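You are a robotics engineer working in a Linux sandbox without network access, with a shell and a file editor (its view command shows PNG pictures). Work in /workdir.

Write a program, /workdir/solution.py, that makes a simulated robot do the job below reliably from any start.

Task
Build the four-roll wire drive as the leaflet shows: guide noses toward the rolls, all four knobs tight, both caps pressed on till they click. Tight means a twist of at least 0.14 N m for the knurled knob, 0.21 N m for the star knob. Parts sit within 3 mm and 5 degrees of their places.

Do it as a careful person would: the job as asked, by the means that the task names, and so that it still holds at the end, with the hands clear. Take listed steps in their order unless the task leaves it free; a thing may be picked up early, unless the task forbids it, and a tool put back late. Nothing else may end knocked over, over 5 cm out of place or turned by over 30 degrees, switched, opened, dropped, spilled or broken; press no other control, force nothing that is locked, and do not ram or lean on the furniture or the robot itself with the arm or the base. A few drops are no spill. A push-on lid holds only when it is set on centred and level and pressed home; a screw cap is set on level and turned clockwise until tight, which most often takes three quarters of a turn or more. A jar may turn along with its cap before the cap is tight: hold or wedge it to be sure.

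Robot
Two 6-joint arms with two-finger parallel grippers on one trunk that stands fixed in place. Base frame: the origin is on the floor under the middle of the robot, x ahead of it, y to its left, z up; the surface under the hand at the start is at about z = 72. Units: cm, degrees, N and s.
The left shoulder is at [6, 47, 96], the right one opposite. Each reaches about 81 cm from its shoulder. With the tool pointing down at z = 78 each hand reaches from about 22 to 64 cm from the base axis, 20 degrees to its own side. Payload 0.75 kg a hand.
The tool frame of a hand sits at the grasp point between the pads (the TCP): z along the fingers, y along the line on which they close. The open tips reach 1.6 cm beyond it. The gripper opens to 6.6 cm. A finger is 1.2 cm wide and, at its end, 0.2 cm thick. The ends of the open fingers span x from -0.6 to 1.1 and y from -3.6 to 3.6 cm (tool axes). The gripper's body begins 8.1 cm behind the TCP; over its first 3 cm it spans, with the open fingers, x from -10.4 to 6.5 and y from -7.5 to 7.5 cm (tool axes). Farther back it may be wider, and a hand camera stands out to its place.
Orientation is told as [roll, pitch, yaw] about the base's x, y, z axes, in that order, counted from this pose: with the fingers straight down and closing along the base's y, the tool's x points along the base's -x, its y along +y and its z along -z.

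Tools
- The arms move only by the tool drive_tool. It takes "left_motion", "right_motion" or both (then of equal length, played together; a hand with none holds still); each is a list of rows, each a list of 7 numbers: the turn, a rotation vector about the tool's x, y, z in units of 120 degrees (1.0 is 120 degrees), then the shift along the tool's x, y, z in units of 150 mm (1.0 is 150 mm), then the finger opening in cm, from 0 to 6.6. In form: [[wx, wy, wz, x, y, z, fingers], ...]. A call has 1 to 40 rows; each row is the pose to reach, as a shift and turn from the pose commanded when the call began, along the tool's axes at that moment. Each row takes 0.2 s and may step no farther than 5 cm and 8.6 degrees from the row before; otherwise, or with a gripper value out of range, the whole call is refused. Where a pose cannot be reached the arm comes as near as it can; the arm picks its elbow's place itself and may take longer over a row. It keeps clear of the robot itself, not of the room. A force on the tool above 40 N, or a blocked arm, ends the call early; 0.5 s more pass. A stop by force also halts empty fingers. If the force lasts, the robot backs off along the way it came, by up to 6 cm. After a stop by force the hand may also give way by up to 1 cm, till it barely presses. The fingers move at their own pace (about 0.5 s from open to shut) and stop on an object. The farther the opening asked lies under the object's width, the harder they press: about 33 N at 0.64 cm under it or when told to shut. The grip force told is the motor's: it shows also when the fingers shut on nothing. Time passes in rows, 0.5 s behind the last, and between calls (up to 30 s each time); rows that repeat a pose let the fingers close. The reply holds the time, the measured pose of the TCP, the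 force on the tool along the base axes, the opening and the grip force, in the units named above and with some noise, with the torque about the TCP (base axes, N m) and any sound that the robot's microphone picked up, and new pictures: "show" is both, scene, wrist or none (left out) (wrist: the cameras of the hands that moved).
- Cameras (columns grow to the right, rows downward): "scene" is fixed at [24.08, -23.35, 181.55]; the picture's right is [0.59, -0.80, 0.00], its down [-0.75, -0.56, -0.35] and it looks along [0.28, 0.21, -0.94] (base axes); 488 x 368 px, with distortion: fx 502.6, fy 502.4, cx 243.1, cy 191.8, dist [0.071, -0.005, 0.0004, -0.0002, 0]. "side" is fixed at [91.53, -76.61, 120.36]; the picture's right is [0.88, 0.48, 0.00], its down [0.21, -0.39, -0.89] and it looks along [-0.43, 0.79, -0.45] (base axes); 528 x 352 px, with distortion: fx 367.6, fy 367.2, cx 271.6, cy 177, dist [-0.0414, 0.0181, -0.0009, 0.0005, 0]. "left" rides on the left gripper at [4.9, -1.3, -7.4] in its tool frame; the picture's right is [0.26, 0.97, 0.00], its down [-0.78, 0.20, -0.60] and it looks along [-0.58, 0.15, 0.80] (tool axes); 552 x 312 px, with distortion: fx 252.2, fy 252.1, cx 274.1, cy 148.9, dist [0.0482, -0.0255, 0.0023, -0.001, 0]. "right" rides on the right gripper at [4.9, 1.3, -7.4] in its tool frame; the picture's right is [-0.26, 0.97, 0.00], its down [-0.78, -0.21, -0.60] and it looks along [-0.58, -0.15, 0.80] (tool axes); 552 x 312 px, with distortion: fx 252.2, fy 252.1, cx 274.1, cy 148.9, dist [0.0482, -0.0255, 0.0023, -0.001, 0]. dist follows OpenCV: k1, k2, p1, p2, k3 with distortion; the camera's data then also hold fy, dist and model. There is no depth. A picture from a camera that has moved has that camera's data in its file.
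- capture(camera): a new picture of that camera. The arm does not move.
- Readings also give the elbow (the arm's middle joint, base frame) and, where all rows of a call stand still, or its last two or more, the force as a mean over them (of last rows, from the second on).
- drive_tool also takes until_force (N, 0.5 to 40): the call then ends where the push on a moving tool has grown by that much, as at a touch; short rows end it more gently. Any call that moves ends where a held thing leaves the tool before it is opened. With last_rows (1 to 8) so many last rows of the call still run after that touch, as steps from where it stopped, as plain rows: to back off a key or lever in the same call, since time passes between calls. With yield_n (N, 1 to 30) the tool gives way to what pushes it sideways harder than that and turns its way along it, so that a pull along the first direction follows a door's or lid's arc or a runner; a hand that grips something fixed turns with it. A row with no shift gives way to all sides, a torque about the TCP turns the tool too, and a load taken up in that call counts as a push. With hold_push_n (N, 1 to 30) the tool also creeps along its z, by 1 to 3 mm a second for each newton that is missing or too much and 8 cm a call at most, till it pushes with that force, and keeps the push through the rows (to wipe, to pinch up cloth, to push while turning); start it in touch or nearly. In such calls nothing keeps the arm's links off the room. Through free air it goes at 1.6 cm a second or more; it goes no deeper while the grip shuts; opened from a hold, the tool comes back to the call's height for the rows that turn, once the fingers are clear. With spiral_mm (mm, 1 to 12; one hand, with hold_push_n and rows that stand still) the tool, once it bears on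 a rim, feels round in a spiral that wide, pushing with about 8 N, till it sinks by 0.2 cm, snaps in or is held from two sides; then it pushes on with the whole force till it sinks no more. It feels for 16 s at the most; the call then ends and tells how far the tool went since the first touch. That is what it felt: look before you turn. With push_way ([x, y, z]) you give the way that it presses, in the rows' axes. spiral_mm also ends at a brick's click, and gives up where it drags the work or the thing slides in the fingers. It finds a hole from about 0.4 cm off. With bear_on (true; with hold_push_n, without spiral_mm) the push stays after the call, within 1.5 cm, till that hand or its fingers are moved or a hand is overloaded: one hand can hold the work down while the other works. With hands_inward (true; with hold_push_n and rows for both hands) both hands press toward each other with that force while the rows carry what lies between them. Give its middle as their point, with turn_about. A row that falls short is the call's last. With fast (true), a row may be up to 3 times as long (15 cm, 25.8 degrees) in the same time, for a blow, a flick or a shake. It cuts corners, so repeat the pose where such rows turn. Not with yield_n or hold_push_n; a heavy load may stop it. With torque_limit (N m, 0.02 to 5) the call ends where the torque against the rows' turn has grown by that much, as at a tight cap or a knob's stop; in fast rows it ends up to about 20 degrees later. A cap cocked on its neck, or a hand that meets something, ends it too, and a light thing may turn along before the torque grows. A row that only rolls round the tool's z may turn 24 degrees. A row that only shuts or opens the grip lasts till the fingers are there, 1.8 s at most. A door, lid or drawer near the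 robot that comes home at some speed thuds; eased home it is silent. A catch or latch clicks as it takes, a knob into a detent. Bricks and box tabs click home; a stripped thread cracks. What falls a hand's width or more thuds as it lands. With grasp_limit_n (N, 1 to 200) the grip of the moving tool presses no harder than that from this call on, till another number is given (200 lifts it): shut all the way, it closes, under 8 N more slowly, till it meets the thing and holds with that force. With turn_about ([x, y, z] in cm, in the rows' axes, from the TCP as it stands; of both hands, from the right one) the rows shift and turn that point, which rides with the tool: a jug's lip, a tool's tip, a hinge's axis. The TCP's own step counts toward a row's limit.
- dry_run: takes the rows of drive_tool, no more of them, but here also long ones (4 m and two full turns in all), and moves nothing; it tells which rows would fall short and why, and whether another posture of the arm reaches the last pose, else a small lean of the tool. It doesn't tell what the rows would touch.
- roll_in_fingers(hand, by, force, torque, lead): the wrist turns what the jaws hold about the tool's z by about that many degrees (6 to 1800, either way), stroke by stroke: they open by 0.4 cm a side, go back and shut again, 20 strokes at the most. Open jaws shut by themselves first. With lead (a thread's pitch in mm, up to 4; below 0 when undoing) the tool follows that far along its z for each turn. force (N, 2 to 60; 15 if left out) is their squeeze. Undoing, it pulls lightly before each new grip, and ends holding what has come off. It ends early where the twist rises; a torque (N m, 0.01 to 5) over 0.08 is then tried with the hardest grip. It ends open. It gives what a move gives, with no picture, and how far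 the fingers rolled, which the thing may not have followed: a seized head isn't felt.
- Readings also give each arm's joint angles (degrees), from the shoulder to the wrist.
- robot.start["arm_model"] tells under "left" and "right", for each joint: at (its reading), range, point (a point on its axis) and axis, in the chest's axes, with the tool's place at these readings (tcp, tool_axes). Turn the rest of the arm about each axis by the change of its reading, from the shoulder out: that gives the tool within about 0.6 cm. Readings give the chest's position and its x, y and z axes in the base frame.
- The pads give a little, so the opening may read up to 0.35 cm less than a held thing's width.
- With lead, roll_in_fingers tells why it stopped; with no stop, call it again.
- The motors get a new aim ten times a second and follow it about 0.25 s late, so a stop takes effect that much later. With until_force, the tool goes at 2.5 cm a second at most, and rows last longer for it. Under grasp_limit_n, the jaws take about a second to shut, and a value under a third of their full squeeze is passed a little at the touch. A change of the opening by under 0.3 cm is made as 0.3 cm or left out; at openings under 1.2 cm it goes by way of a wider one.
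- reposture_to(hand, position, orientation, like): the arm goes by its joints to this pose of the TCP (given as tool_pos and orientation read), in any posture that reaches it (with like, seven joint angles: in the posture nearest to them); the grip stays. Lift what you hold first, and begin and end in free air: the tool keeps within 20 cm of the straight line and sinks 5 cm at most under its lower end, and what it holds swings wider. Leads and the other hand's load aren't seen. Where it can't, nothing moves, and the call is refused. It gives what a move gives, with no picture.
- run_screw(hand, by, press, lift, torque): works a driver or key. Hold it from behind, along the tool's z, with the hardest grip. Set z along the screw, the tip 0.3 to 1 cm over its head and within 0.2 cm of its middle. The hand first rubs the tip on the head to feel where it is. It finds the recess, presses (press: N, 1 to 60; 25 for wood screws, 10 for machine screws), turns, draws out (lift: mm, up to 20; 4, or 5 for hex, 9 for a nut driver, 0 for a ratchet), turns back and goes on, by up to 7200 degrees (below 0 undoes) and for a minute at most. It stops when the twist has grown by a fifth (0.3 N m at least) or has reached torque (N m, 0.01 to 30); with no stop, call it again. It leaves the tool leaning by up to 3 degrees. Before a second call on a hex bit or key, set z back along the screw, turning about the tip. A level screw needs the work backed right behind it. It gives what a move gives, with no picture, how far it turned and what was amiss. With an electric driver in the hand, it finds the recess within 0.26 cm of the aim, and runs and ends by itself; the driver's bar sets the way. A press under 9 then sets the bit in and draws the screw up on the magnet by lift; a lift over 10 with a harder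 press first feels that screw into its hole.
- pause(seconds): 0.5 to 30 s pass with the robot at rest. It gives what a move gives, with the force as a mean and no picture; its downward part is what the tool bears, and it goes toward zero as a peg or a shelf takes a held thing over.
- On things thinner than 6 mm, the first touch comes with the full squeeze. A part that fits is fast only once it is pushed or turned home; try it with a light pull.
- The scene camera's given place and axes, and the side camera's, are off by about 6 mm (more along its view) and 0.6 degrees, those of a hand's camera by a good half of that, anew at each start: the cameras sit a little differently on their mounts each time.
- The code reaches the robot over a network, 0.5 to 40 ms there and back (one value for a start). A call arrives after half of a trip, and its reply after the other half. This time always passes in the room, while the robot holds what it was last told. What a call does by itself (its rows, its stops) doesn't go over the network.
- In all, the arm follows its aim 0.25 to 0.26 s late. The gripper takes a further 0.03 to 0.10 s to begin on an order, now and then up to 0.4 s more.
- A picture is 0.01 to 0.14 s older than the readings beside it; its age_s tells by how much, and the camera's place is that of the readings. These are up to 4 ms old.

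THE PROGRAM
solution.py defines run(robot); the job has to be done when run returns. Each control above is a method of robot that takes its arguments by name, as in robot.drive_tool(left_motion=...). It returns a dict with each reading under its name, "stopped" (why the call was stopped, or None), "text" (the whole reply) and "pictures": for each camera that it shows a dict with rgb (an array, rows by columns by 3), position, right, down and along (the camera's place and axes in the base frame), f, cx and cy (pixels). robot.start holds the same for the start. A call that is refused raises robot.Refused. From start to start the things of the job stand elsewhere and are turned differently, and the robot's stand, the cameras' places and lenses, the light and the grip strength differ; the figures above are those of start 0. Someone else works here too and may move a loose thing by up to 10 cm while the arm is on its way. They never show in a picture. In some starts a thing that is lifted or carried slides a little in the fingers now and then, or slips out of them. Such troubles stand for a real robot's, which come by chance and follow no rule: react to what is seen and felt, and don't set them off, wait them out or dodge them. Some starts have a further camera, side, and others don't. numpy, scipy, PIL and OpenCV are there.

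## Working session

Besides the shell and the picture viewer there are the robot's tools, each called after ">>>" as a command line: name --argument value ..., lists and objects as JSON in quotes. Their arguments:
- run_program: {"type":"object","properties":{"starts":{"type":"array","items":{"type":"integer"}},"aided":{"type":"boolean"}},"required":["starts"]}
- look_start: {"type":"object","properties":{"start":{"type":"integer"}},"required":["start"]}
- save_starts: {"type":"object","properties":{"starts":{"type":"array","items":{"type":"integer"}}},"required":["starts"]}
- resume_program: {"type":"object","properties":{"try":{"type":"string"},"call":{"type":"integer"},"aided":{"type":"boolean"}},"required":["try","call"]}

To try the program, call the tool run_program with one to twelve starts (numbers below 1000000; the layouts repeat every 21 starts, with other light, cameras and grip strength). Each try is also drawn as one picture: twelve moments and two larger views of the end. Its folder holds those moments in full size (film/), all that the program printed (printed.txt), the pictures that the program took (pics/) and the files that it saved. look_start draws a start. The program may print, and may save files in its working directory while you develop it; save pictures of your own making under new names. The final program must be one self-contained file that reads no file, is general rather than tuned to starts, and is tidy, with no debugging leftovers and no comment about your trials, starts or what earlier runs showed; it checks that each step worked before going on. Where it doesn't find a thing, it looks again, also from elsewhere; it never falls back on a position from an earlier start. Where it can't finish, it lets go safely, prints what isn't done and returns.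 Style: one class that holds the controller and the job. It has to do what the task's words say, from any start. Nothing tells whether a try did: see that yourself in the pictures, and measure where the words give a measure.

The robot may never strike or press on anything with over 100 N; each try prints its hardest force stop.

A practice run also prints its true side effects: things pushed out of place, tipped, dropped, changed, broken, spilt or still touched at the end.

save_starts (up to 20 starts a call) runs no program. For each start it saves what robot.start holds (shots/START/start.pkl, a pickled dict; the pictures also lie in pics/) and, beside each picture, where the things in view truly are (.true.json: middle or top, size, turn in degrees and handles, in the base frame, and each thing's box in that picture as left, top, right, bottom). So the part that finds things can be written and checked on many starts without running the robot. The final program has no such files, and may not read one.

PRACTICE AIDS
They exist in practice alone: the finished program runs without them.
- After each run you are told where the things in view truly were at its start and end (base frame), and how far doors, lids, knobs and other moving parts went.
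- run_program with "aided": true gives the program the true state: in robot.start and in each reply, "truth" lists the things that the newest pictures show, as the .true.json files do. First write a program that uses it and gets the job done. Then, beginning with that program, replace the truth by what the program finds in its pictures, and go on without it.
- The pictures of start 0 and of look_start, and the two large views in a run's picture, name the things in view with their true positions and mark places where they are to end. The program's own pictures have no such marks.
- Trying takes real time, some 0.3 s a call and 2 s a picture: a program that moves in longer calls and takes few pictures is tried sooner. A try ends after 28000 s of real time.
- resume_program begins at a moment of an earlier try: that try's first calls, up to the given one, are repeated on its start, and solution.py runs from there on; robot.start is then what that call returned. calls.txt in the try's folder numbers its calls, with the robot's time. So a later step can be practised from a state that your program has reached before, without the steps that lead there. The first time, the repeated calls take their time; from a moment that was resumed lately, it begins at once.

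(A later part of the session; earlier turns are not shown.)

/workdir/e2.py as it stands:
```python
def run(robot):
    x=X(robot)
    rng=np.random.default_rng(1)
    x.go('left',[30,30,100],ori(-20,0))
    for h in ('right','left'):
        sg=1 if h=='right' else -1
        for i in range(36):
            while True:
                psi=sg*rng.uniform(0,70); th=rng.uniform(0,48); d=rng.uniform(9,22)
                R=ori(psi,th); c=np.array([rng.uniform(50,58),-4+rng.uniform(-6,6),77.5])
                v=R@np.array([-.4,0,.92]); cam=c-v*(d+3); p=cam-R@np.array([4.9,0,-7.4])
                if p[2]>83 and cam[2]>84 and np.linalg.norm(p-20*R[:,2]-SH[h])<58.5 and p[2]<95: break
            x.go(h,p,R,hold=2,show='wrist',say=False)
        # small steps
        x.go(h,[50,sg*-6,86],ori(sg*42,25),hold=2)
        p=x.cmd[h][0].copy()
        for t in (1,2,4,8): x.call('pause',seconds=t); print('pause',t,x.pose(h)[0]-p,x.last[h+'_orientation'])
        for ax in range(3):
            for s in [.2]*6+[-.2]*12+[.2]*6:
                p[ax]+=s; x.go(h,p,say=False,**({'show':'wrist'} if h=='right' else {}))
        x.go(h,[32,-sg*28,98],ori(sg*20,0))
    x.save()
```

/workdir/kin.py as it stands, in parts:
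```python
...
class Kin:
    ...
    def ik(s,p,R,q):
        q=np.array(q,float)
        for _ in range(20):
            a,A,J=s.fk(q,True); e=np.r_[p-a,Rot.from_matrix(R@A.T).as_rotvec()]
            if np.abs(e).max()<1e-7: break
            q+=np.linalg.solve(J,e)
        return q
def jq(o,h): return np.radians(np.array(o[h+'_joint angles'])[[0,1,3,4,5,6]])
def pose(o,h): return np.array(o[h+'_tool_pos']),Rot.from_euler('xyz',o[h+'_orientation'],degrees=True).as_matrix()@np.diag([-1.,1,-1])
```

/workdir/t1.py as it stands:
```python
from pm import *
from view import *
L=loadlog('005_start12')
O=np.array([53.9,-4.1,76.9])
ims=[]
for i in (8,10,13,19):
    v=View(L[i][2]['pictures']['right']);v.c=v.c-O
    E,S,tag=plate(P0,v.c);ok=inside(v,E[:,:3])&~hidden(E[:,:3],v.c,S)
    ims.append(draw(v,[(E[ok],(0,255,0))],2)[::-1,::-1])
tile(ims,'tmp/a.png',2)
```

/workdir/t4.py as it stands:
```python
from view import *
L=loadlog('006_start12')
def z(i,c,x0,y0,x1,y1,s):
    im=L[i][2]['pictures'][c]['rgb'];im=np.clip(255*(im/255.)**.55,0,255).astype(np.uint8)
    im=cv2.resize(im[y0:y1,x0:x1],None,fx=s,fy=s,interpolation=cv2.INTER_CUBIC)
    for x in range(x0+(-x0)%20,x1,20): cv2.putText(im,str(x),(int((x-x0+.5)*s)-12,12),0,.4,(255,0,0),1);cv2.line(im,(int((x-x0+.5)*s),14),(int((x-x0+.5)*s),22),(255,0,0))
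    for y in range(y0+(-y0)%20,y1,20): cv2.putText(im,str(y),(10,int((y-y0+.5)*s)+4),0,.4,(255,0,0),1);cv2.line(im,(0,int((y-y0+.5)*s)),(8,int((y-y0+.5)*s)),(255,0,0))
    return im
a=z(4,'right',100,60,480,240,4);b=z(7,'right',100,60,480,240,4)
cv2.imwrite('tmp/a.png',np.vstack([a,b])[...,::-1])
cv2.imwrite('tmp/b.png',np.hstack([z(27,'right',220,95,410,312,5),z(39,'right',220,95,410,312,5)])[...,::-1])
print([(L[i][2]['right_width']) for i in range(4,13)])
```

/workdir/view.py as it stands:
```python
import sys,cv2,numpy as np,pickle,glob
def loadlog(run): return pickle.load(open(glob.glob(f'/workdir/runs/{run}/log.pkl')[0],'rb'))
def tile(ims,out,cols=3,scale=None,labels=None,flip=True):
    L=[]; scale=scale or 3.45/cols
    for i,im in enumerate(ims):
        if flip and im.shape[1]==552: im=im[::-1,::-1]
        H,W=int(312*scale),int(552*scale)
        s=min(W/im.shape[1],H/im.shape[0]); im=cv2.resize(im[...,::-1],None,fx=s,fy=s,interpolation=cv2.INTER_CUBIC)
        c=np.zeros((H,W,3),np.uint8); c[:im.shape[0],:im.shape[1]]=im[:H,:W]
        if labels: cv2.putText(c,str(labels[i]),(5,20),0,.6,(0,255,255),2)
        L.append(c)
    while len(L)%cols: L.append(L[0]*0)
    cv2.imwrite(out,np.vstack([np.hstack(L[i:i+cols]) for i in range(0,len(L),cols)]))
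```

View /workdir/tmp/a.png

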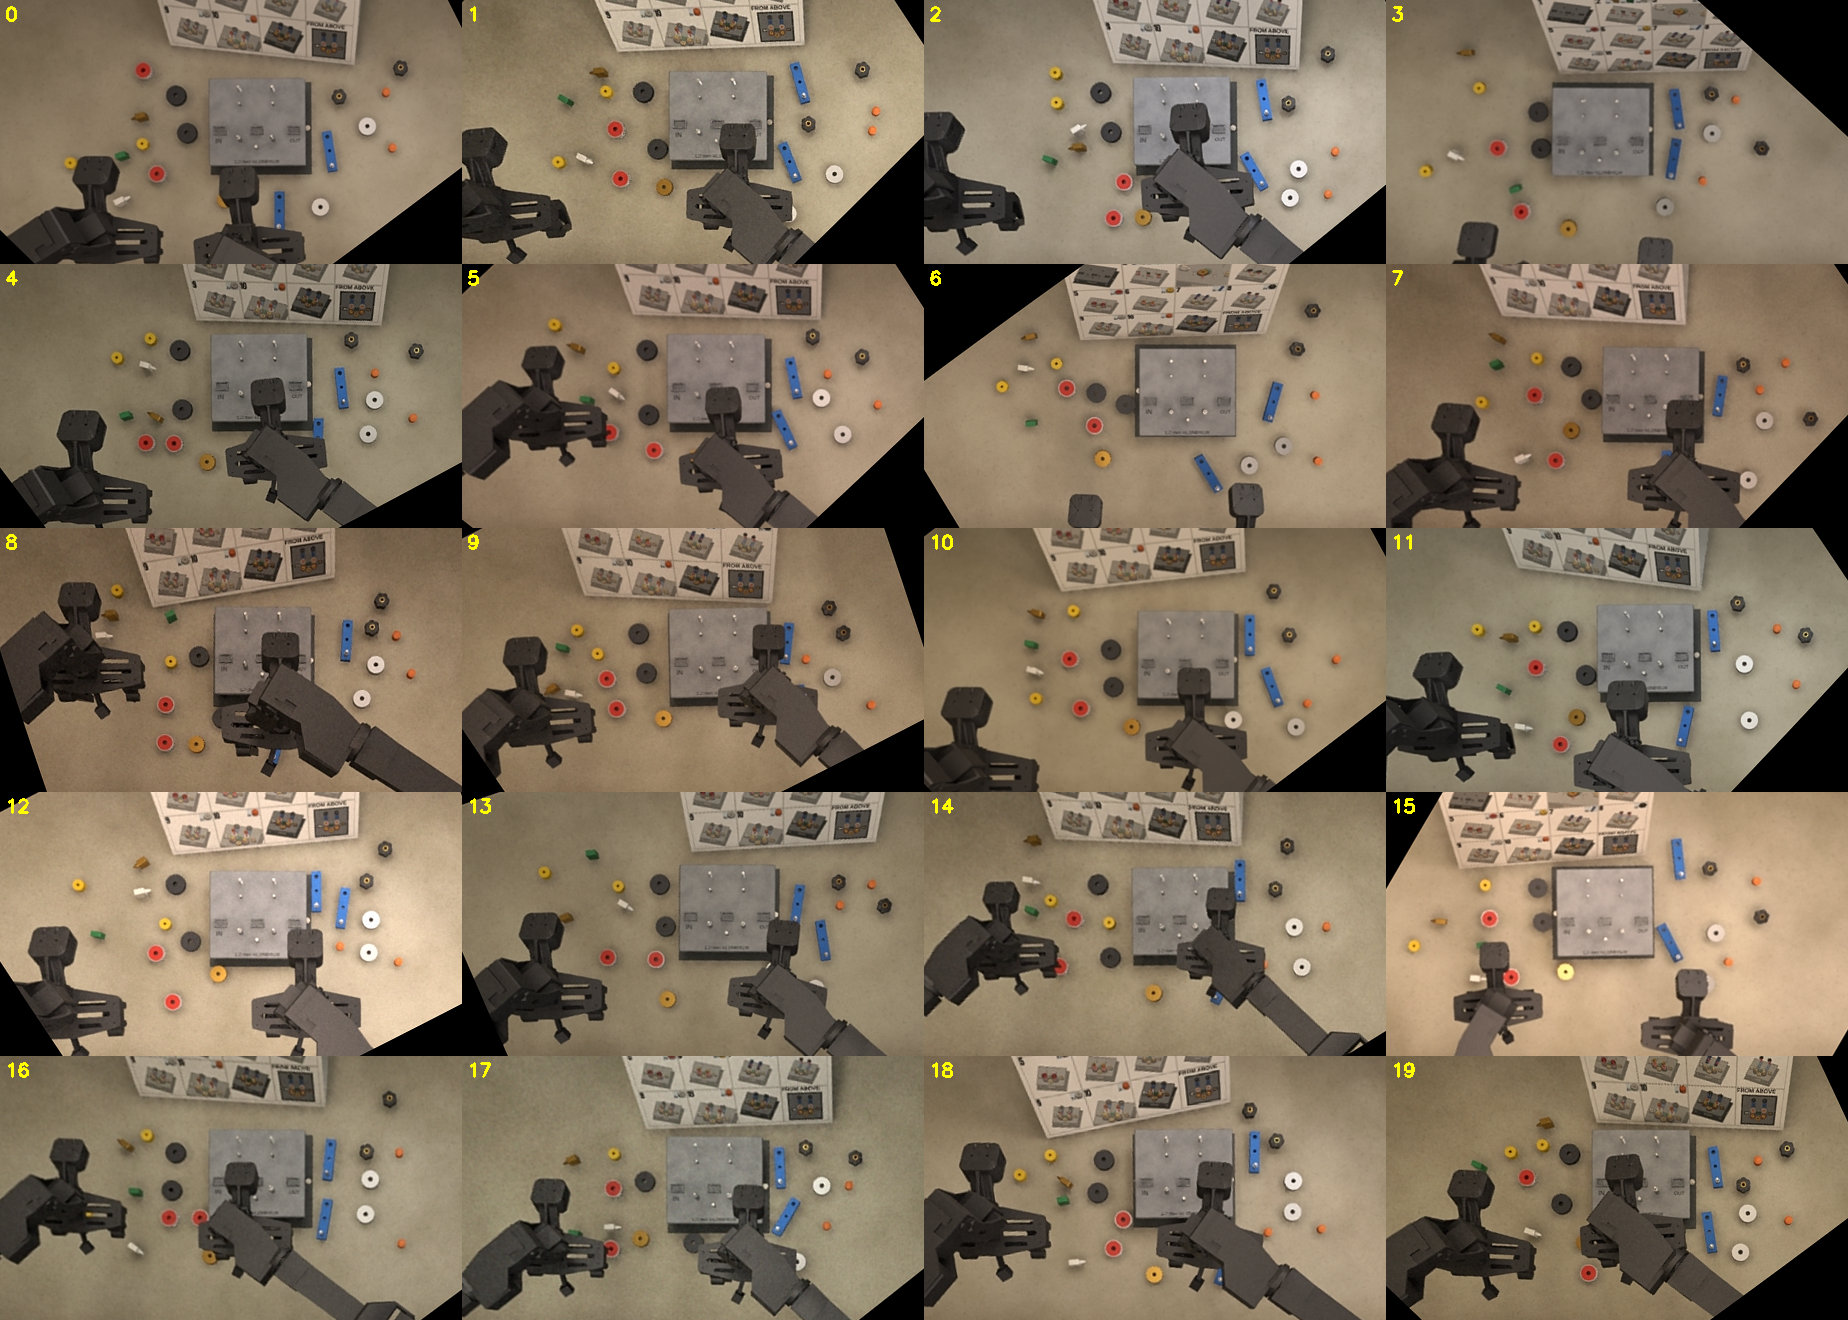

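```bash
cd /workdir; cat > t6.py <<'E'
from kin import *
from view import *
np.set_printoptions(precision=2,suppress=True,linewidth=200,floatmode='fixed')
L=loadlog('005_start12');h='right'
K=Kin(L[0][2]['arm_model'][h]);pq=pc=0
for i in list(range(20,67))+list(range(91,115)):
    n,k,o=L[i]
    p,T=pose(o,h);q=K.ik(p,T,jq(o,h));qc=K.ik(*k['cmd'][h],q)
    print(i,n[:5],'%.1f'%o['time'],'dqc',np.degrees(qc-pc),'lag',np.degrees(q-qc),'F',np.array(o[h+'_force']),'q5 %.0f'%np.degrees(q[4]));pq,pc=q,qc
E
python t6.py
```

```text
20 drive 37.1 dqc [ 38.65  36.23  73.77   5.27  53.40 -17.00] lag [ 0.25  1.33 -0.57 -0.41  1.19  0.51] F [ 3.30  2.70 -0.80] q5 55
21 drive 38.6 dqc [ -8.27   0.14  11.81  18.82 -20.64 -26.54] lag [ 0.15  0.78 -0.77 -1.20  1.77  1.33] F [2.00 3.30 0.00] q5 35
22 drive 40.4 dqc [ 13.31  -2.09  -4.70 -29.20  14.78  58.80] lag [ 0.06  1.07  0.22 -0.01  1.22 -0.65] F [-1.00 -0.70 -0.80] q5 49
23 drive 41.9 dqc [  1.68   7.69 -19.83   2.87  11.00  -8.41] lag [-0.06  0.49 -0.29 -0.12  1.44  0.05] F [-4.00 -3.80 -1.30] q5 60
24 drive 43.7 dqc [-10.44  -1.30  16.89  16.16 -24.20 -32.84] lag [ 0.10  1.01 -0.74 -0.50  1.67  0.70] F [ 2.80  2.20 -0.30] q5 36
25 drive 45.5 dqc [ -8.69 -14.06  18.65  16.10  -2.68 -25.83] lag [ 0.30  1.23 -0.43 -0.88  0.92  0.95] F [ 4.50  1.90 -0.30] q5 33
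26 drive 47.8 dqc [ 18.48  27.76 -50.51 -41.76  33.12  90.89] lag [-0.02  0.25  0.14  0.20  1.05 -0.85] F [-5.10 -5.50  0.00] q5 66
27 drive 49.8 dqc [ 14.93 -23.53  58.17 -57.69 -27.60  70.10] lag [-0.10  0.76 -0.13  1.09  0.12 -1.79] F [ 2.10  3.90 -2.00] q5 37
28 drive 52.1 dqc [ -21.80   16.96  -55.51   69.04   41.94 -103.90] lag [ 0.21  0.81 -0.90 -0.06  1.73  0.13] F [-6.00 -4.00  0.40] q5 81
29 drive 54.3 dqc [ -3.27 -20.16  50.13  37.86 -57.05 -58.34] lag [ 0.29  1.21 -0.50 -1.65  1.31  1.70] F [ 2.60  2.10 -1.10] q5 23
30 drive 56.0 dqc [ -0.06   1.87 -15.78 -26.61  31.51  15.89] lag [ 0.19 -0.05  0.19 -0.57  1.22  0.20] F [-3.70 -2.10  0.40] q5 55
31 drive 58.4 dqc [ 13.64   6.63  -2.82 -29.61 -11.91  77.58] lag [ 0.10 -0.14  0.56  0.01  0.97 -0.56] F [-2.30 -2.70  0.40] q5 43
32 drive 59.7 dqc [-0.41 -5.92  9.88  2.69 -6.29 -8.52] lag [ 0.34  1.22 -0.42  0.41  1.09 -0.37] F [ 2.90  4.50 -1.00] q5 36
33 drive 61.9 dqc [-18.49  -3.91  10.60  51.63  -3.06 -95.90] lag [ 0.22  0.71 -0.56 -1.58  1.01  1.65] F [ 2.60  0.80 -0.50] q5 33
34 drive 64.6 dqc [ 18.66  11.04 -40.10 -39.25  44.21  97.80] lag [ 0.10  0.55 -0.45 -0.07  1.52 -0.49] F [-3.30 -4.80 -0.30] q5 78
35 drive 66.4 dqc [  2.63 -11.41  34.13 -19.72 -38.92  13.64] lag [-0.20  1.47 -0.98  1.03  1.70 -1.68] F [ 4.20  3.30 -1.20] q5 39
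36 drive 67.9 dqc [ -2.70  12.70 -20.71  17.20   7.31 -32.63] lag [ 0.27  0.02  0.26  0.22  1.33 -0.30] F [-3.30 -3.60  0.50] q5 46
37 drive 69.7 dqc [-8.85 -6.73  8.15  4.11  3.03 -8.63] lag [ 0.04  1.48 -0.63  0.39  1.29 -0.51] F [4.60 3.50 0.30] q5 49
38 drive 71.2 dqc [  4.13   8.03 -10.48   1.40  -4.57  -4.66] lag [-0.15 -0.16  0.58  0.26  1.27 -0.04] F [-3.40 -3.10  0.80] q5 45
39 pause 72.8 dqc [ 0.00  0.00  0.00  0.00 -0.00 -0.00] lag [-0.13 -0.17  0.60  0.24  1.16 -0.01] F [-3.40 -2.80  0.60] q5 45
40 pause 75.3 dqc [-0.00 -0.00 -0.00 -0.00  0.00 -0.00] lag [-0.10 -0.03  0.41  0.23  1.22  0.03] F [-2.90 -1.90  1.10] q5 45
41 pause 79.8 dqc [-0.00  0.00  0.00  0.00 -0.00 -0.00] lag [-0.08  0.01  0.32  0.21  1.17  0.06] F [-2.00 -2.40  0.70] q5 45
42 pause 88.4 dqc [ 0.00  0.00 -0.00 -0.00 -0.00  0.00] lag [-0.06  0.05  0.22  0.25  1.13 -0.05] F [-0.80 -1.90  0.60] q5 45
43 drive 89.1 dqc [-0.15  0.29 -0.54  0.10  0.25 -0.21] lag [ 0.08 -0.03  0.56  0.17  0.88  0.14] F [-3.90 -3.50 -0.40] q5 45
44 drive 89.9 dqc [-0.15  0.30 -0.55  0.09  0.25 -0.21] lag [ 0.20 -0.02  0.51  0.21  1.00  0.04] F [-3.30 -3.70 -0.30] q5 45
45 drive 90.6 dqc [-0.15  0.30 -0.56  0.09  0.26 -0.20] lag [0.37 0.06 0.36 0.16 0.98 0.14] F [-4.30 -3.10  1.00] q5 45
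46 drive 91.4 dqc [-0.15  0.30 -0.56  0.09  0.26 -0.20] lag [ 0.26 -0.03  0.36  0.21  1.07 -0.00] F [-4.20 -2.40 -0.30] q5 45
47 drive 92.1 dqc [-0.15  0.31 -0.57  0.09  0.26 -0.20] lag [ 0.34 -0.03  0.58  0.16  0.85  0.11] F [-4.10 -3.70 -0.10] q5 46
48 drive 92.9 dqc [-0.15  0.31 -0.58  0.09  0.27 -0.20] lag [0.38 0.10 0.41 0.13 0.99 0.16] F [-4.20 -3.70 -0.10] q5 46
49 drive 93.6 dqc [ 0.15 -0.31  0.58 -0.09 -0.27  0.20] lag [ 0.23  0.43 -0.20  0.23  1.27 -0.04] F [-1.50 -0.10  0.30] q5 46
50 drive 94.4 dqc [ 0.15 -0.31  0.57 -0.09 -0.26  0.20] lag [ 0.10  0.66 -0.52  0.30  1.26 -0.21] F [ 2.00  2.20 -0.80] q5 46
51 drive 95.2 dqc [ 0.15 -0.30  0.56 -0.09 -0.26  0.20] lag [-0.02  1.01 -0.69  0.24  1.28 -0.28] F [3.40 2.40 0.00] q5 45
52 drive 96.0 dqc [ 0.15 -0.30  0.56 -0.09 -0.26  0.20] lag [-0.15  1.32 -0.87  0.24  1.35 -0.49] F [3.40 3.10 0.30] q5 45
53 drive 96.7 dqc [ 0.15 -0.30  0.55 -0.09 -0.25  0.21] lag [-0.25  1.52 -0.70  0.22  1.27 -0.66] F [ 3.80  3.00 -0.90] q5 45
54 drive 97.5 dqc [ 0.15 -0.29  0.54 -0.10 -0.25  0.21] lag [-0.24  1.89 -0.99  0.09  1.50 -0.55] F [ 3.70  2.60 -0.40] q5 45
55 drive 98.2 dqc [ 0.15 -0.29  0.54 -0.10 -0.25  0.21] lag [-0.20  1.80 -0.84  0.08  1.44 -0.51] F [ 3.80  3.60 -1.00] q5 45
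56 drive 99.0 dqc [ 0.15 -0.29  0.53 -0.10 -0.24  0.21] lag [-0.22  1.69 -0.70  0.10  1.41 -0.54] F [ 5.10  3.40 -0.90] q5 44
57 drive 99.7 dqc [ 0.15 -0.29  0.53 -0.10 -0.24  0.22] lag [-0.21  1.64 -0.68  0.06  1.44 -0.41] F [ 4.60  4.90 -1.00] q5 44
58 drive 100.5 dqc [ 0.15 -0.28  0.52 -0.10 -0.24  0.22] lag [-0.28  1.84 -0.90  0.10  1.46 -0.50] F [ 5.10  4.70 -1.00] q5 44
59 drive 101.2 dqc [ 0.16 -0.28  0.52 -0.10 -0.23  0.22] lag [-0.17  1.80 -0.81  0.10  1.31 -0.49] F [ 3.50  3.60 -1.40] q5 44
60 drive 102.0 dqc [ 0.16 -0.28  0.51 -0.10 -0.23  0.22] lag [-0.31  1.79 -0.90  0.20  1.51 -0.70] F [ 4.10  3.20 -0.60] q5 43
61 drive 102.7 dqc [-0.16  0.28 -0.51  0.10  0.23 -0.22] lag [-0.15  1.50 -0.37  0.09  1.26 -0.47] F [ 2.80  2.10 -0.50] q5 43
62 drive 103.5 dqc [-0.16  0.28 -0.52  0.10  0.23 -0.22] lag [ 0.01  1.19  0.15 -0.01  1.16 -0.24] F [-1.50 -2.20 -1.40] q5 44
63 drive 104.2 dqc [-0.15  0.28 -0.52  0.10  0.24 -0.22] lag [ 0.18  0.78  0.39 -0.03  1.03  0.02] F [-2.10 -2.10 -0.50] q5 44
64 drive 105.0 dqc [-0.15  0.29 -0.53  0.10  0.24 -0.22] lag [0.31 0.56 0.37 0.02 0.97 0.10] F [-1.80 -2.80  0.40] q5 44
65 drive 105.8 dqc [-0.15  0.29 -0.53  0.10  0.24 -0.21] lag [0.31 0.31 0.23 0.01 1.26 0.10] F [-3.80 -2.40  0.10] q5 44
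66 drive 106.5 dqc [-0.15  0.29 -0.54  0.10  0.25 -0.21] lag [ 0.34  0.00  0.49 -0.03  1.11  0.16] F [-4.60 -2.70  0.60] q5 44
91 drive 125.3 dqc [-0.00 -0.16 -0.12  0.00  0.28 -0.00] lag [-0.16  0.32  0.19  0.03  1.19 -0.44] F [-3.00 -3.10  0.50] q5 45
92 drive 126.1 dqc [-0.00 -0.16 -0.12  0.00  0.28 -0.00] lag [-0.15  0.46  0.32  0.03  1.02 -0.43] F [-3.00 -3.30 -0.80] q5 45
93 drive 126.8 dqc [-0.00 -0.15 -0.12  0.00  0.28 -0.00] lag [-0.13  0.67  0.27  0.02  1.06 -0.40] F [-1.90 -2.60 -0.60] q5 45
94 drive 127.6 dqc [-0.00 -0.15 -0.13  0.00  0.28 -0.00] lag [-0.13  0.83  0.30  0.02  0.97 -0.40] F [-0.40 -1.30 -0.80] q5 45
95 drive 128.3 dqc [-0.00 -0.15 -0.13  0.00  0.28 -0.00] lag [-0.13  0.87  0.39  0.02  1.04 -0.41] F [-2.00 -2.60 -0.80] q5 46
96 drive 129.1 dqc [-0.00 -0.15 -0.13  0.00  0.28 -0.00] lag [-0.13  1.04  0.38  0.02  1.07 -0.40] F [-1.40 -1.30 -1.30] q5 46
97 drive 129.8 dqc [ 0.00  0.15  0.13 -0.00 -0.28  0.00] lag [-0.12  0.89  0.23  0.02  1.28 -0.39] F [-0.70 -0.50  0.00] q5 46
98 drive 130.6 dqc [ 0.00  0.15  0.13 -0.00 -0.28  0.00] lag [-0.11  0.74  0.07  0.02  1.39 -0.39] F [ 0.40 -1.50 -0.80] q5 46
99 drive 131.3 dqc [ 0.00  0.15  0.13 -0.00 -0.28  0.00] lag [-0.10  0.61 -0.09  0.00  1.37 -0.37] F [-0.80 -0.80  0.70] q5 46
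100 drive 132.1 dqc [ 0.00  0.15  0.12 -0.00 -0.28  0.00] lag [-0.10  0.41 -0.11 -0.00  1.29 -0.36] F [-0.60 -1.70  0.50] q5 45
101 drive 132.9 dqc [ 0.00  0.16  0.12 -0.00 -0.28  0.00] lag [-0.13  0.25 -0.23  0.15  1.17 -0.50] F [-1.30 -0.50  0.50] q5 45
102 drive 133.6 dqc [ 0.00  0.16  0.12 -0.00 -0.28  0.00] lag [-0.14  0.12 -0.35  0.15  1.32 -0.51] F [-0.50 -0.40  0.90] q5 45
103 drive 134.4 dqc [ 0.00  0.16  0.11 -0.00 -0.27  0.00] lag [-0.15  0.11 -0.54  0.16  1.32 -0.52] F [-0.60 -0.40  0.90] q5 44
104 drive 135.1 dqc [ 0.00  0.16  0.11 -0.00 -0.27  0.00] lag [-0.12  0.17 -0.69  0.15  1.52 -0.50] F [-0.50 -0.10  0.80] q5 44
105 drive 135.9 dqc [ 0.00  0.16  0.11 -0.00 -0.27  0.00] lag [-0.12  0.13 -0.71  0.15  1.57 -0.50] F [-0.20 -0.70  0.80] q5 44
106 drive 136.6 dqc [ 0.00  0.16  0.11 -0.00 -0.27  0.00] lag [-0.10 -0.01 -0.58  0.13  1.38 -0.46] F [-0.40  0.80  1.40] q5 44
107 drive 137.4 dqc [ 0.00  0.17  0.10 -0.00 -0.27  0.01] lag [-0.10  0.02 -0.68  0.13  1.36 -0.46] F [0.50 0.10 1.50] q5 43
108 drive 138.1 dqc [ 0.00  0.17  0.10 -0.00 -0.27  0.01] lag [-0.10  0.09 -0.78  0.13  1.49 -0.46] F [0.60 0.20 2.10] q5 43
109 drive 138.9 dqc [-0.00 -0.17 -0.10  0.00  0.27 -0.01] lag [-0.09  0.26 -0.65  0.12  1.18 -0.45] F [-0.50 -0.90  1.40] q5 43
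110 drive 139.6 dqc [-0.00 -0.17 -0.10  0.00  0.27 -0.01] lag [-0.08  0.44 -0.55  0.13  1.21 -0.44] F [-0.50 -0.70  0.50] q5 44
111 drive 140.4 dqc [-0.00 -0.16 -0.11  0.00  0.27 -0.00] lag [-0.08  0.61 -0.44  0.13  1.14 -0.44] F [0.80 0.20 0.40] q5 44
112 drive 141.1 dqc [-0.00 -0.16 -0.11  0.00  0.27 -0.00] lag [-0.08  0.79 -0.36  0.13  1.06 -0.44] F [ 1.90  0.00 -0.10] q5 44
113 drive 141.9 dqc [-0.00 -0.16 -0.11  0.00  0.27 -0.00] lag [-0.04  0.89 -0.17 -0.03  1.08 -0.29] F [ 0.40  0.80 -0.20] q5 44
114 drive 142.6 dqc [-0.00 -0.16 -0.11  0.00  0.27 -0.00] lag [-0.05  1.04 -0.03 -0.03  0.99 -0.29] F [ 0.80  1.40 -0.50] q5 44
```

```bash
cd /workdir; mkdir -p src old; mv t1.py t4.py e1.py e2.py e3.py old/ 2>/dev/null; cat > src/a_geom.py <<'E'
"""Builds the four-roll wire drive with two soft arms and their hand cameras."""
import time
from types import SimpleNamespace

import cv2
import numpy as np
from scipy.optimize import least_squares
from scipy.spatial import ConvexHull
from scipy.spatial.transform import Rotation

DEG = np.pi / 180
UP = np.array([0, 0, 1.])
DOWN_AXES = np.diag([-1., 1, -1])
LINK_TO_TOOL = np.array([[0, 0, 1.], [0, 1, 0], [-1, 0, 0]])
TABLE = 72.


# ---------------------------------------------------------------- poses and arm kinematics

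def about(axis, angle):
    """Rotation about the x, y or z axis (0, 1, 2)."""
    i, j = (axis + 1) % 3, (axis + 2) % 3
    R = np.eye(3)
    R[i, i] = R[j, j] = np.cos(angle)
    R[j, i] = np.sin(angle)
    R[i, j] = -R[j, i]
    return R


def pose(p=(0, 0, 0), R=None):
    T = np.eye(4)
    T[:3, 3] = p
    if R is not None:
        T[:3, :3] = R
    return T


def flat(x, y, z, yaw=0.):
    return pose((x, y, z), about(2, yaw))


def inv(T):
    return pose(-T[:3, :3].T @ T[:3, 3], T[:3, :3].T)


def apply(T, X):
    return np.asarray(X, float) @ T[:3, :3].T + T[:3, 3]


def lifted(T, dz):
    return pose((0, 0, dz)) @ T


def step(d):
    """Pose of a six-vector: shift and rotation vector."""
    return pose(d[:3], Rotation.from_rotvec(d[3:]).as_matrix())


def gap(A, B):
    """Six-vector from pose A to pose B, in A's axes."""
    D = inv(A) @ B
    return np.r_[D[:3, 3], Rotation.from_matrix(D[:3, :3]).as_rotvec()]


def blend(A, B, t):
    return A @ step(gap(A, B) * t)


def yaw_of(T):
    return np.arctan2(T[1, 0] - T[0, 1], T[0, 0] + T[1, 1])


def wrap(angle, period=2 * np.pi):
    return (angle + period / 2) % period - period / 2


def hand_axes(heading, tilt):
    """Tool axes with the fingers closing level and leaning forward along the heading."""
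    return about(2, heading) @ about(1, -tilt) @ DOWN_AXES


def forward(arm, q, jacobian=False):
    """Tool pose for waist, shoulder, elbow, forearm roll, wrist pitch and tool roll."""
    R, p, axes, points = np.eye(3), arm.shoulder, [], []
    for axis, angle, length in zip((2, 1, 1, 0, 1, 0), q, arm.links):
        axes.append(R[:, axis])
        points.append(p)
        R = R @ about(axis, angle)
        p = p + R[:, 0] * length
    T = pose(p, R @ LINK_TO_TOOL)
    if not jacobian:
        return T
    return T, np.vstack([np.cross(axes, p - np.array(points)).T, np.transpose(axes)])


def inverse(arm, T):
    """Elbow-up joint angles for a tool pose; out of reach, the elbow comes out straight."""
    _, upper, fore, _, _, hand = arm.links
    d = T[:3, 3] - hand * T[:3, 2] - arm.shoulder
    D = np.linalg.norm(d)
    waist = np.arctan2(d[1], d[0])
    elbow = np.arccos(np.clip((D * D - upper ** 2 - fore ** 2) / (2 * upper * fore), -1, 1))
    shoulder = -np.arcsin(d[2] / D) - np.arctan2(fore * np.sin(elbow), upper + fore * np.cos(elbow))
    M = (about(2, waist) @ about(1, shoulder + elbow)).T @ T[:3, :3] @ LINK_TO_TOOL.T
    return np.array([waist, shoulder, elbow, np.arctan2(M[1, 0], -M[2, 0]),
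                     np.arccos(np.clip(M[0, 0], -1, 1)), np.arctan2(M[0, 1], M[0, 2])])


def read_pose(reply, name):
    R = Rotation.from_euler('xyz', reply[name + '_orientation'], degrees=True).as_matrix()
    return pose(reply[name + '_tool_pos'], R @ DOWN_AXES)
E
cat > t7.py <<'E'
exec(open('src/a_geom.py').read())
from view import *
np.set_printoptions(precision=2,suppress=True,linewidth=200,floatmode='fixed')
def mk(st,h):
    m=st['arm_model'][h];P=np.array(m['point']);n=np.linalg.norm
    return SimpleNamespace(shoulder=P[1]+st['chest position'],links=[0,n(P[3]-P[1]),n(P[5]-P[3]),0,0,n(m['tcp']-P[5])])
ALL=[]
for run,hs in (('005_start12',['right']),('005_start0',['right']),('006_start12',['right','left']),('004_start0',['right','left'])):
  L=loadlog(run)
  for h in hs:
    a=mk(L[0][2],h);D=[];pq=None
    for i in range(1,len(L)):
        n,k,o=L[i]
        if h+'_motion' not in k: continue
        if 'out of reach' in o['text']: break
        q=inverse(a,read_pose(o,h));C=pose(*k['cmd'][h]);qc=inverse(a,C);T,J=forward(a,q,True)
        if o[h+'_joint angles'][5]<10: pq=None;continue
        if i in (5,30) or len(D)==0: print(h,np.degrees(q),o[h+'_joint angles'])
        if pq is not None:
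            dq=qc-inverse(a,blend(C,pq,.15))
            com=J[:3]+np.cross(J[3:].T,-10*T[:3,2]).T
            if np.abs(dq).max()>.5*DEG: D.append((np.degrees(q-qc),np.degrees(dq),com[2],np.cross(J[3:].T,T[:3,0])[:,2],np.degrees(q)))
        pq=C
    lag,dq,gz,gx,q=[np.array([d[j] for d in D]) for j in range(5)];ALL.append((lag,dq,gz,gx,q))
    print(run,h,len(D),np.round(a.links,3),a.shoulder)
    if len(D)<25: continue
    for j in range(6):
        m=abs(dq[:,j])>.3;B=np.c_[np.sign(dq[:,j]),gz[:,j]/10,gx[:,j],np.ones(len(D))][m];y=np.linalg.solve(B.T@B+1e-3*np.eye(4),B.T@lag[m,j])
        print(j,'lag~sign,gz,gx,1',y,'res %.3f'%(lag[m,j]-B@y).std(),m.sum())
lag,dq,gz,gx,q=[np.vstack([d[j] for d in ALL]) for j in range(5)]
for j in range(6):
    m=abs(dq[:,j])>.3;B=np.c_[np.sign(dq[:,j]),gz[:,j]/10,gx[:,j],np.sign(dq[:,j])*gz[:,j]/10,np.ones(len(q))][m];y=np.linalg.solve(B.T@B+1e-1*np.eye(5),B.T@lag[m,j])
    print(j,'lag~sign,gz,gx,s*gz,1',y,'res %.3f'%(lag[m,j]-B@y).std(),m.sum(),gz[:,j].min(),gz[:,j].max())
E
python t7.py
```

```text
right [ 35.48 -36.92  62.33  11.17  42.04 -24.14] [35.4, 41.8, 0.0, 73.7, 11.2, 42.0, -24.3]
right [ 42.20 -30.34  42.19  -1.18  73.38  10.10] [42.2, 48.4, 0.0, 53.4, -1.1, 73.5, 10.0]
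right [ 34.74 -49.30  72.00  10.30  54.78 -36.94] [34.7, 29.5, 0.0, 83.2, 10.3, 54.8, -37.1]
005_start12 right 33 [ 0.00 30.58 30.00  0.00  0.00 19.98] [  6.00 -47.02  96.00]
0 lag~sign,gz,gx,1 [-0.12  0.00  0.00  0.09] res 0.115 28
1 lag~sign,gz,gx,1 [-0.50 -0.13  1.05 -0.71] res 0.380 29
2 lag~sign,gz,gx,1 [-0.36 -0.30 -1.06 -0.29] res 0.301 31
3 lag~sign,gz,gx,1 [ 0.00 -3.59 -0.29 -0.22] res 0.329 30
4 lag~sign,gz,gx,1 [-0.15 -0.30  0.80  0.59] res 0.232 30
5 lag~sign,gz,gx,1 [-0.37  0.00 32.01 -0.08] res 0.444 33
right [ 35.56 -36.64  61.87  11.22  42.24 -24.08] [35.6, 42.2, 0.0, 73.1, 11.2, 42.3, -24.1]
right [ 42.06 -30.70  42.70  -0.96  72.78  10.20] [42.1, 48.1, 0.0, 53.8, -1.0, 72.9, 10.1]
right [ 45.86 -46.06  87.49  -3.66  10.19   4.04] [45.9, 32.7, 0.0, 98.7, -4.0, 10.2, 4.4]
right [ 34.76 -49.16  71.84  10.68  54.79 -36.94] [34.8, 29.6, 0.0, 83.1, 10.7, 54.8, -37.0]
005_start0 right 35 [ 0.00 30.59 30.00  0.00  0.00 19.97] [  6.00 -47.01  95.99]
0 lag~sign,gz,gx,1 [-0.19  0.00  0.00  0.03] res 0.131 29
1 lag~sign,gz,gx,1 [-0.49 -0.14  0.92 -0.66] res 0.397 31
2 lag~sign,gz,gx,1 [-0.34 -0.31 -1.12 -0.28] res 0.312 33
3 lag~sign,gz,gx,1 [-0.17 -3.76 -0.63  0.11] res 0.449 32
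4 lag~sign,gz,gx,1 [-0.15 -0.90  0.53  0.61] res 0.222 32
5 lag~sign,gz,gx,1 [-0.45  0.00 31.62 -0.23] res 0.525 35
right [ 38.59 -86.34  98.40  -0.11  79.27   8.51] [38.6, -7.5, 0.0, 109.6, -0.1, 79.3, 8.5]
right [ 27.78 -83.93 130.11   0.03  44.23  16.86] [27.8, -5.2, 0.0, 141.3, 0.0, 44.3, 16.9]
right [ 27.87 -83.86 130.52  -0.11  43.77  17.05] [27.8, -5.1, 0.0, 141.8, 0.0, 43.8, 16.9]
006_start12 right 13 [ 0.00 30.58 30.00  0.00  0.00 19.98] [  6.00 -47.02  96.00]
left [-38.65 -86.78  98.91   0.12  79.11  -8.67] [38.7, -8.0, 0.0, 110.1, -0.1, 79.2, 8.7]
left [-27.71 -84.35 130.63  -0.18  43.78 -16.68] [27.8, -5.6, 0.0, 141.8, 0.2, 43.9, 16.6]
006_start12 left 13 [ 0.00 30.59 30.00  0.00  0.00 19.97] [ 6.00 46.98 96.00]
right [ 46.20 -43.39  53.95  -2.70  71.35  16.90] [46.2, 35.4, 0.0, 65.2, -2.7, 71.4, 16.8]
right [ 43.40 -33.87  47.37  -0.04  53.50   0.58] [43.4, 44.9, 0.0, 58.6, 0.0, 53.5, 0.5]
right [ 53.96 -32.18  58.11 -43.46  48.20  78.63] [53.9, 46.5, 0.0, 69.5, -43.4, 48.1, 78.5]
right [ 42.95 -71.78 111.80  55.96  34.50 -90.50] [43.0, 7.0, 0.0, 123.0, 55.9, 34.4, -90.4]Traceback (most recent call last):
  File "/workdir/t7.py", line 16, in <module>
    q=inverse(a,read_pose(o,h));C=pose(*k['cmd'][h]);qc=inverse(a,C);T,J=forward(a,q,True)
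                ~~~~~~~~~^^^^^
  File "<string>", line 110, in read_pose
KeyError: 'right_orientation'
```

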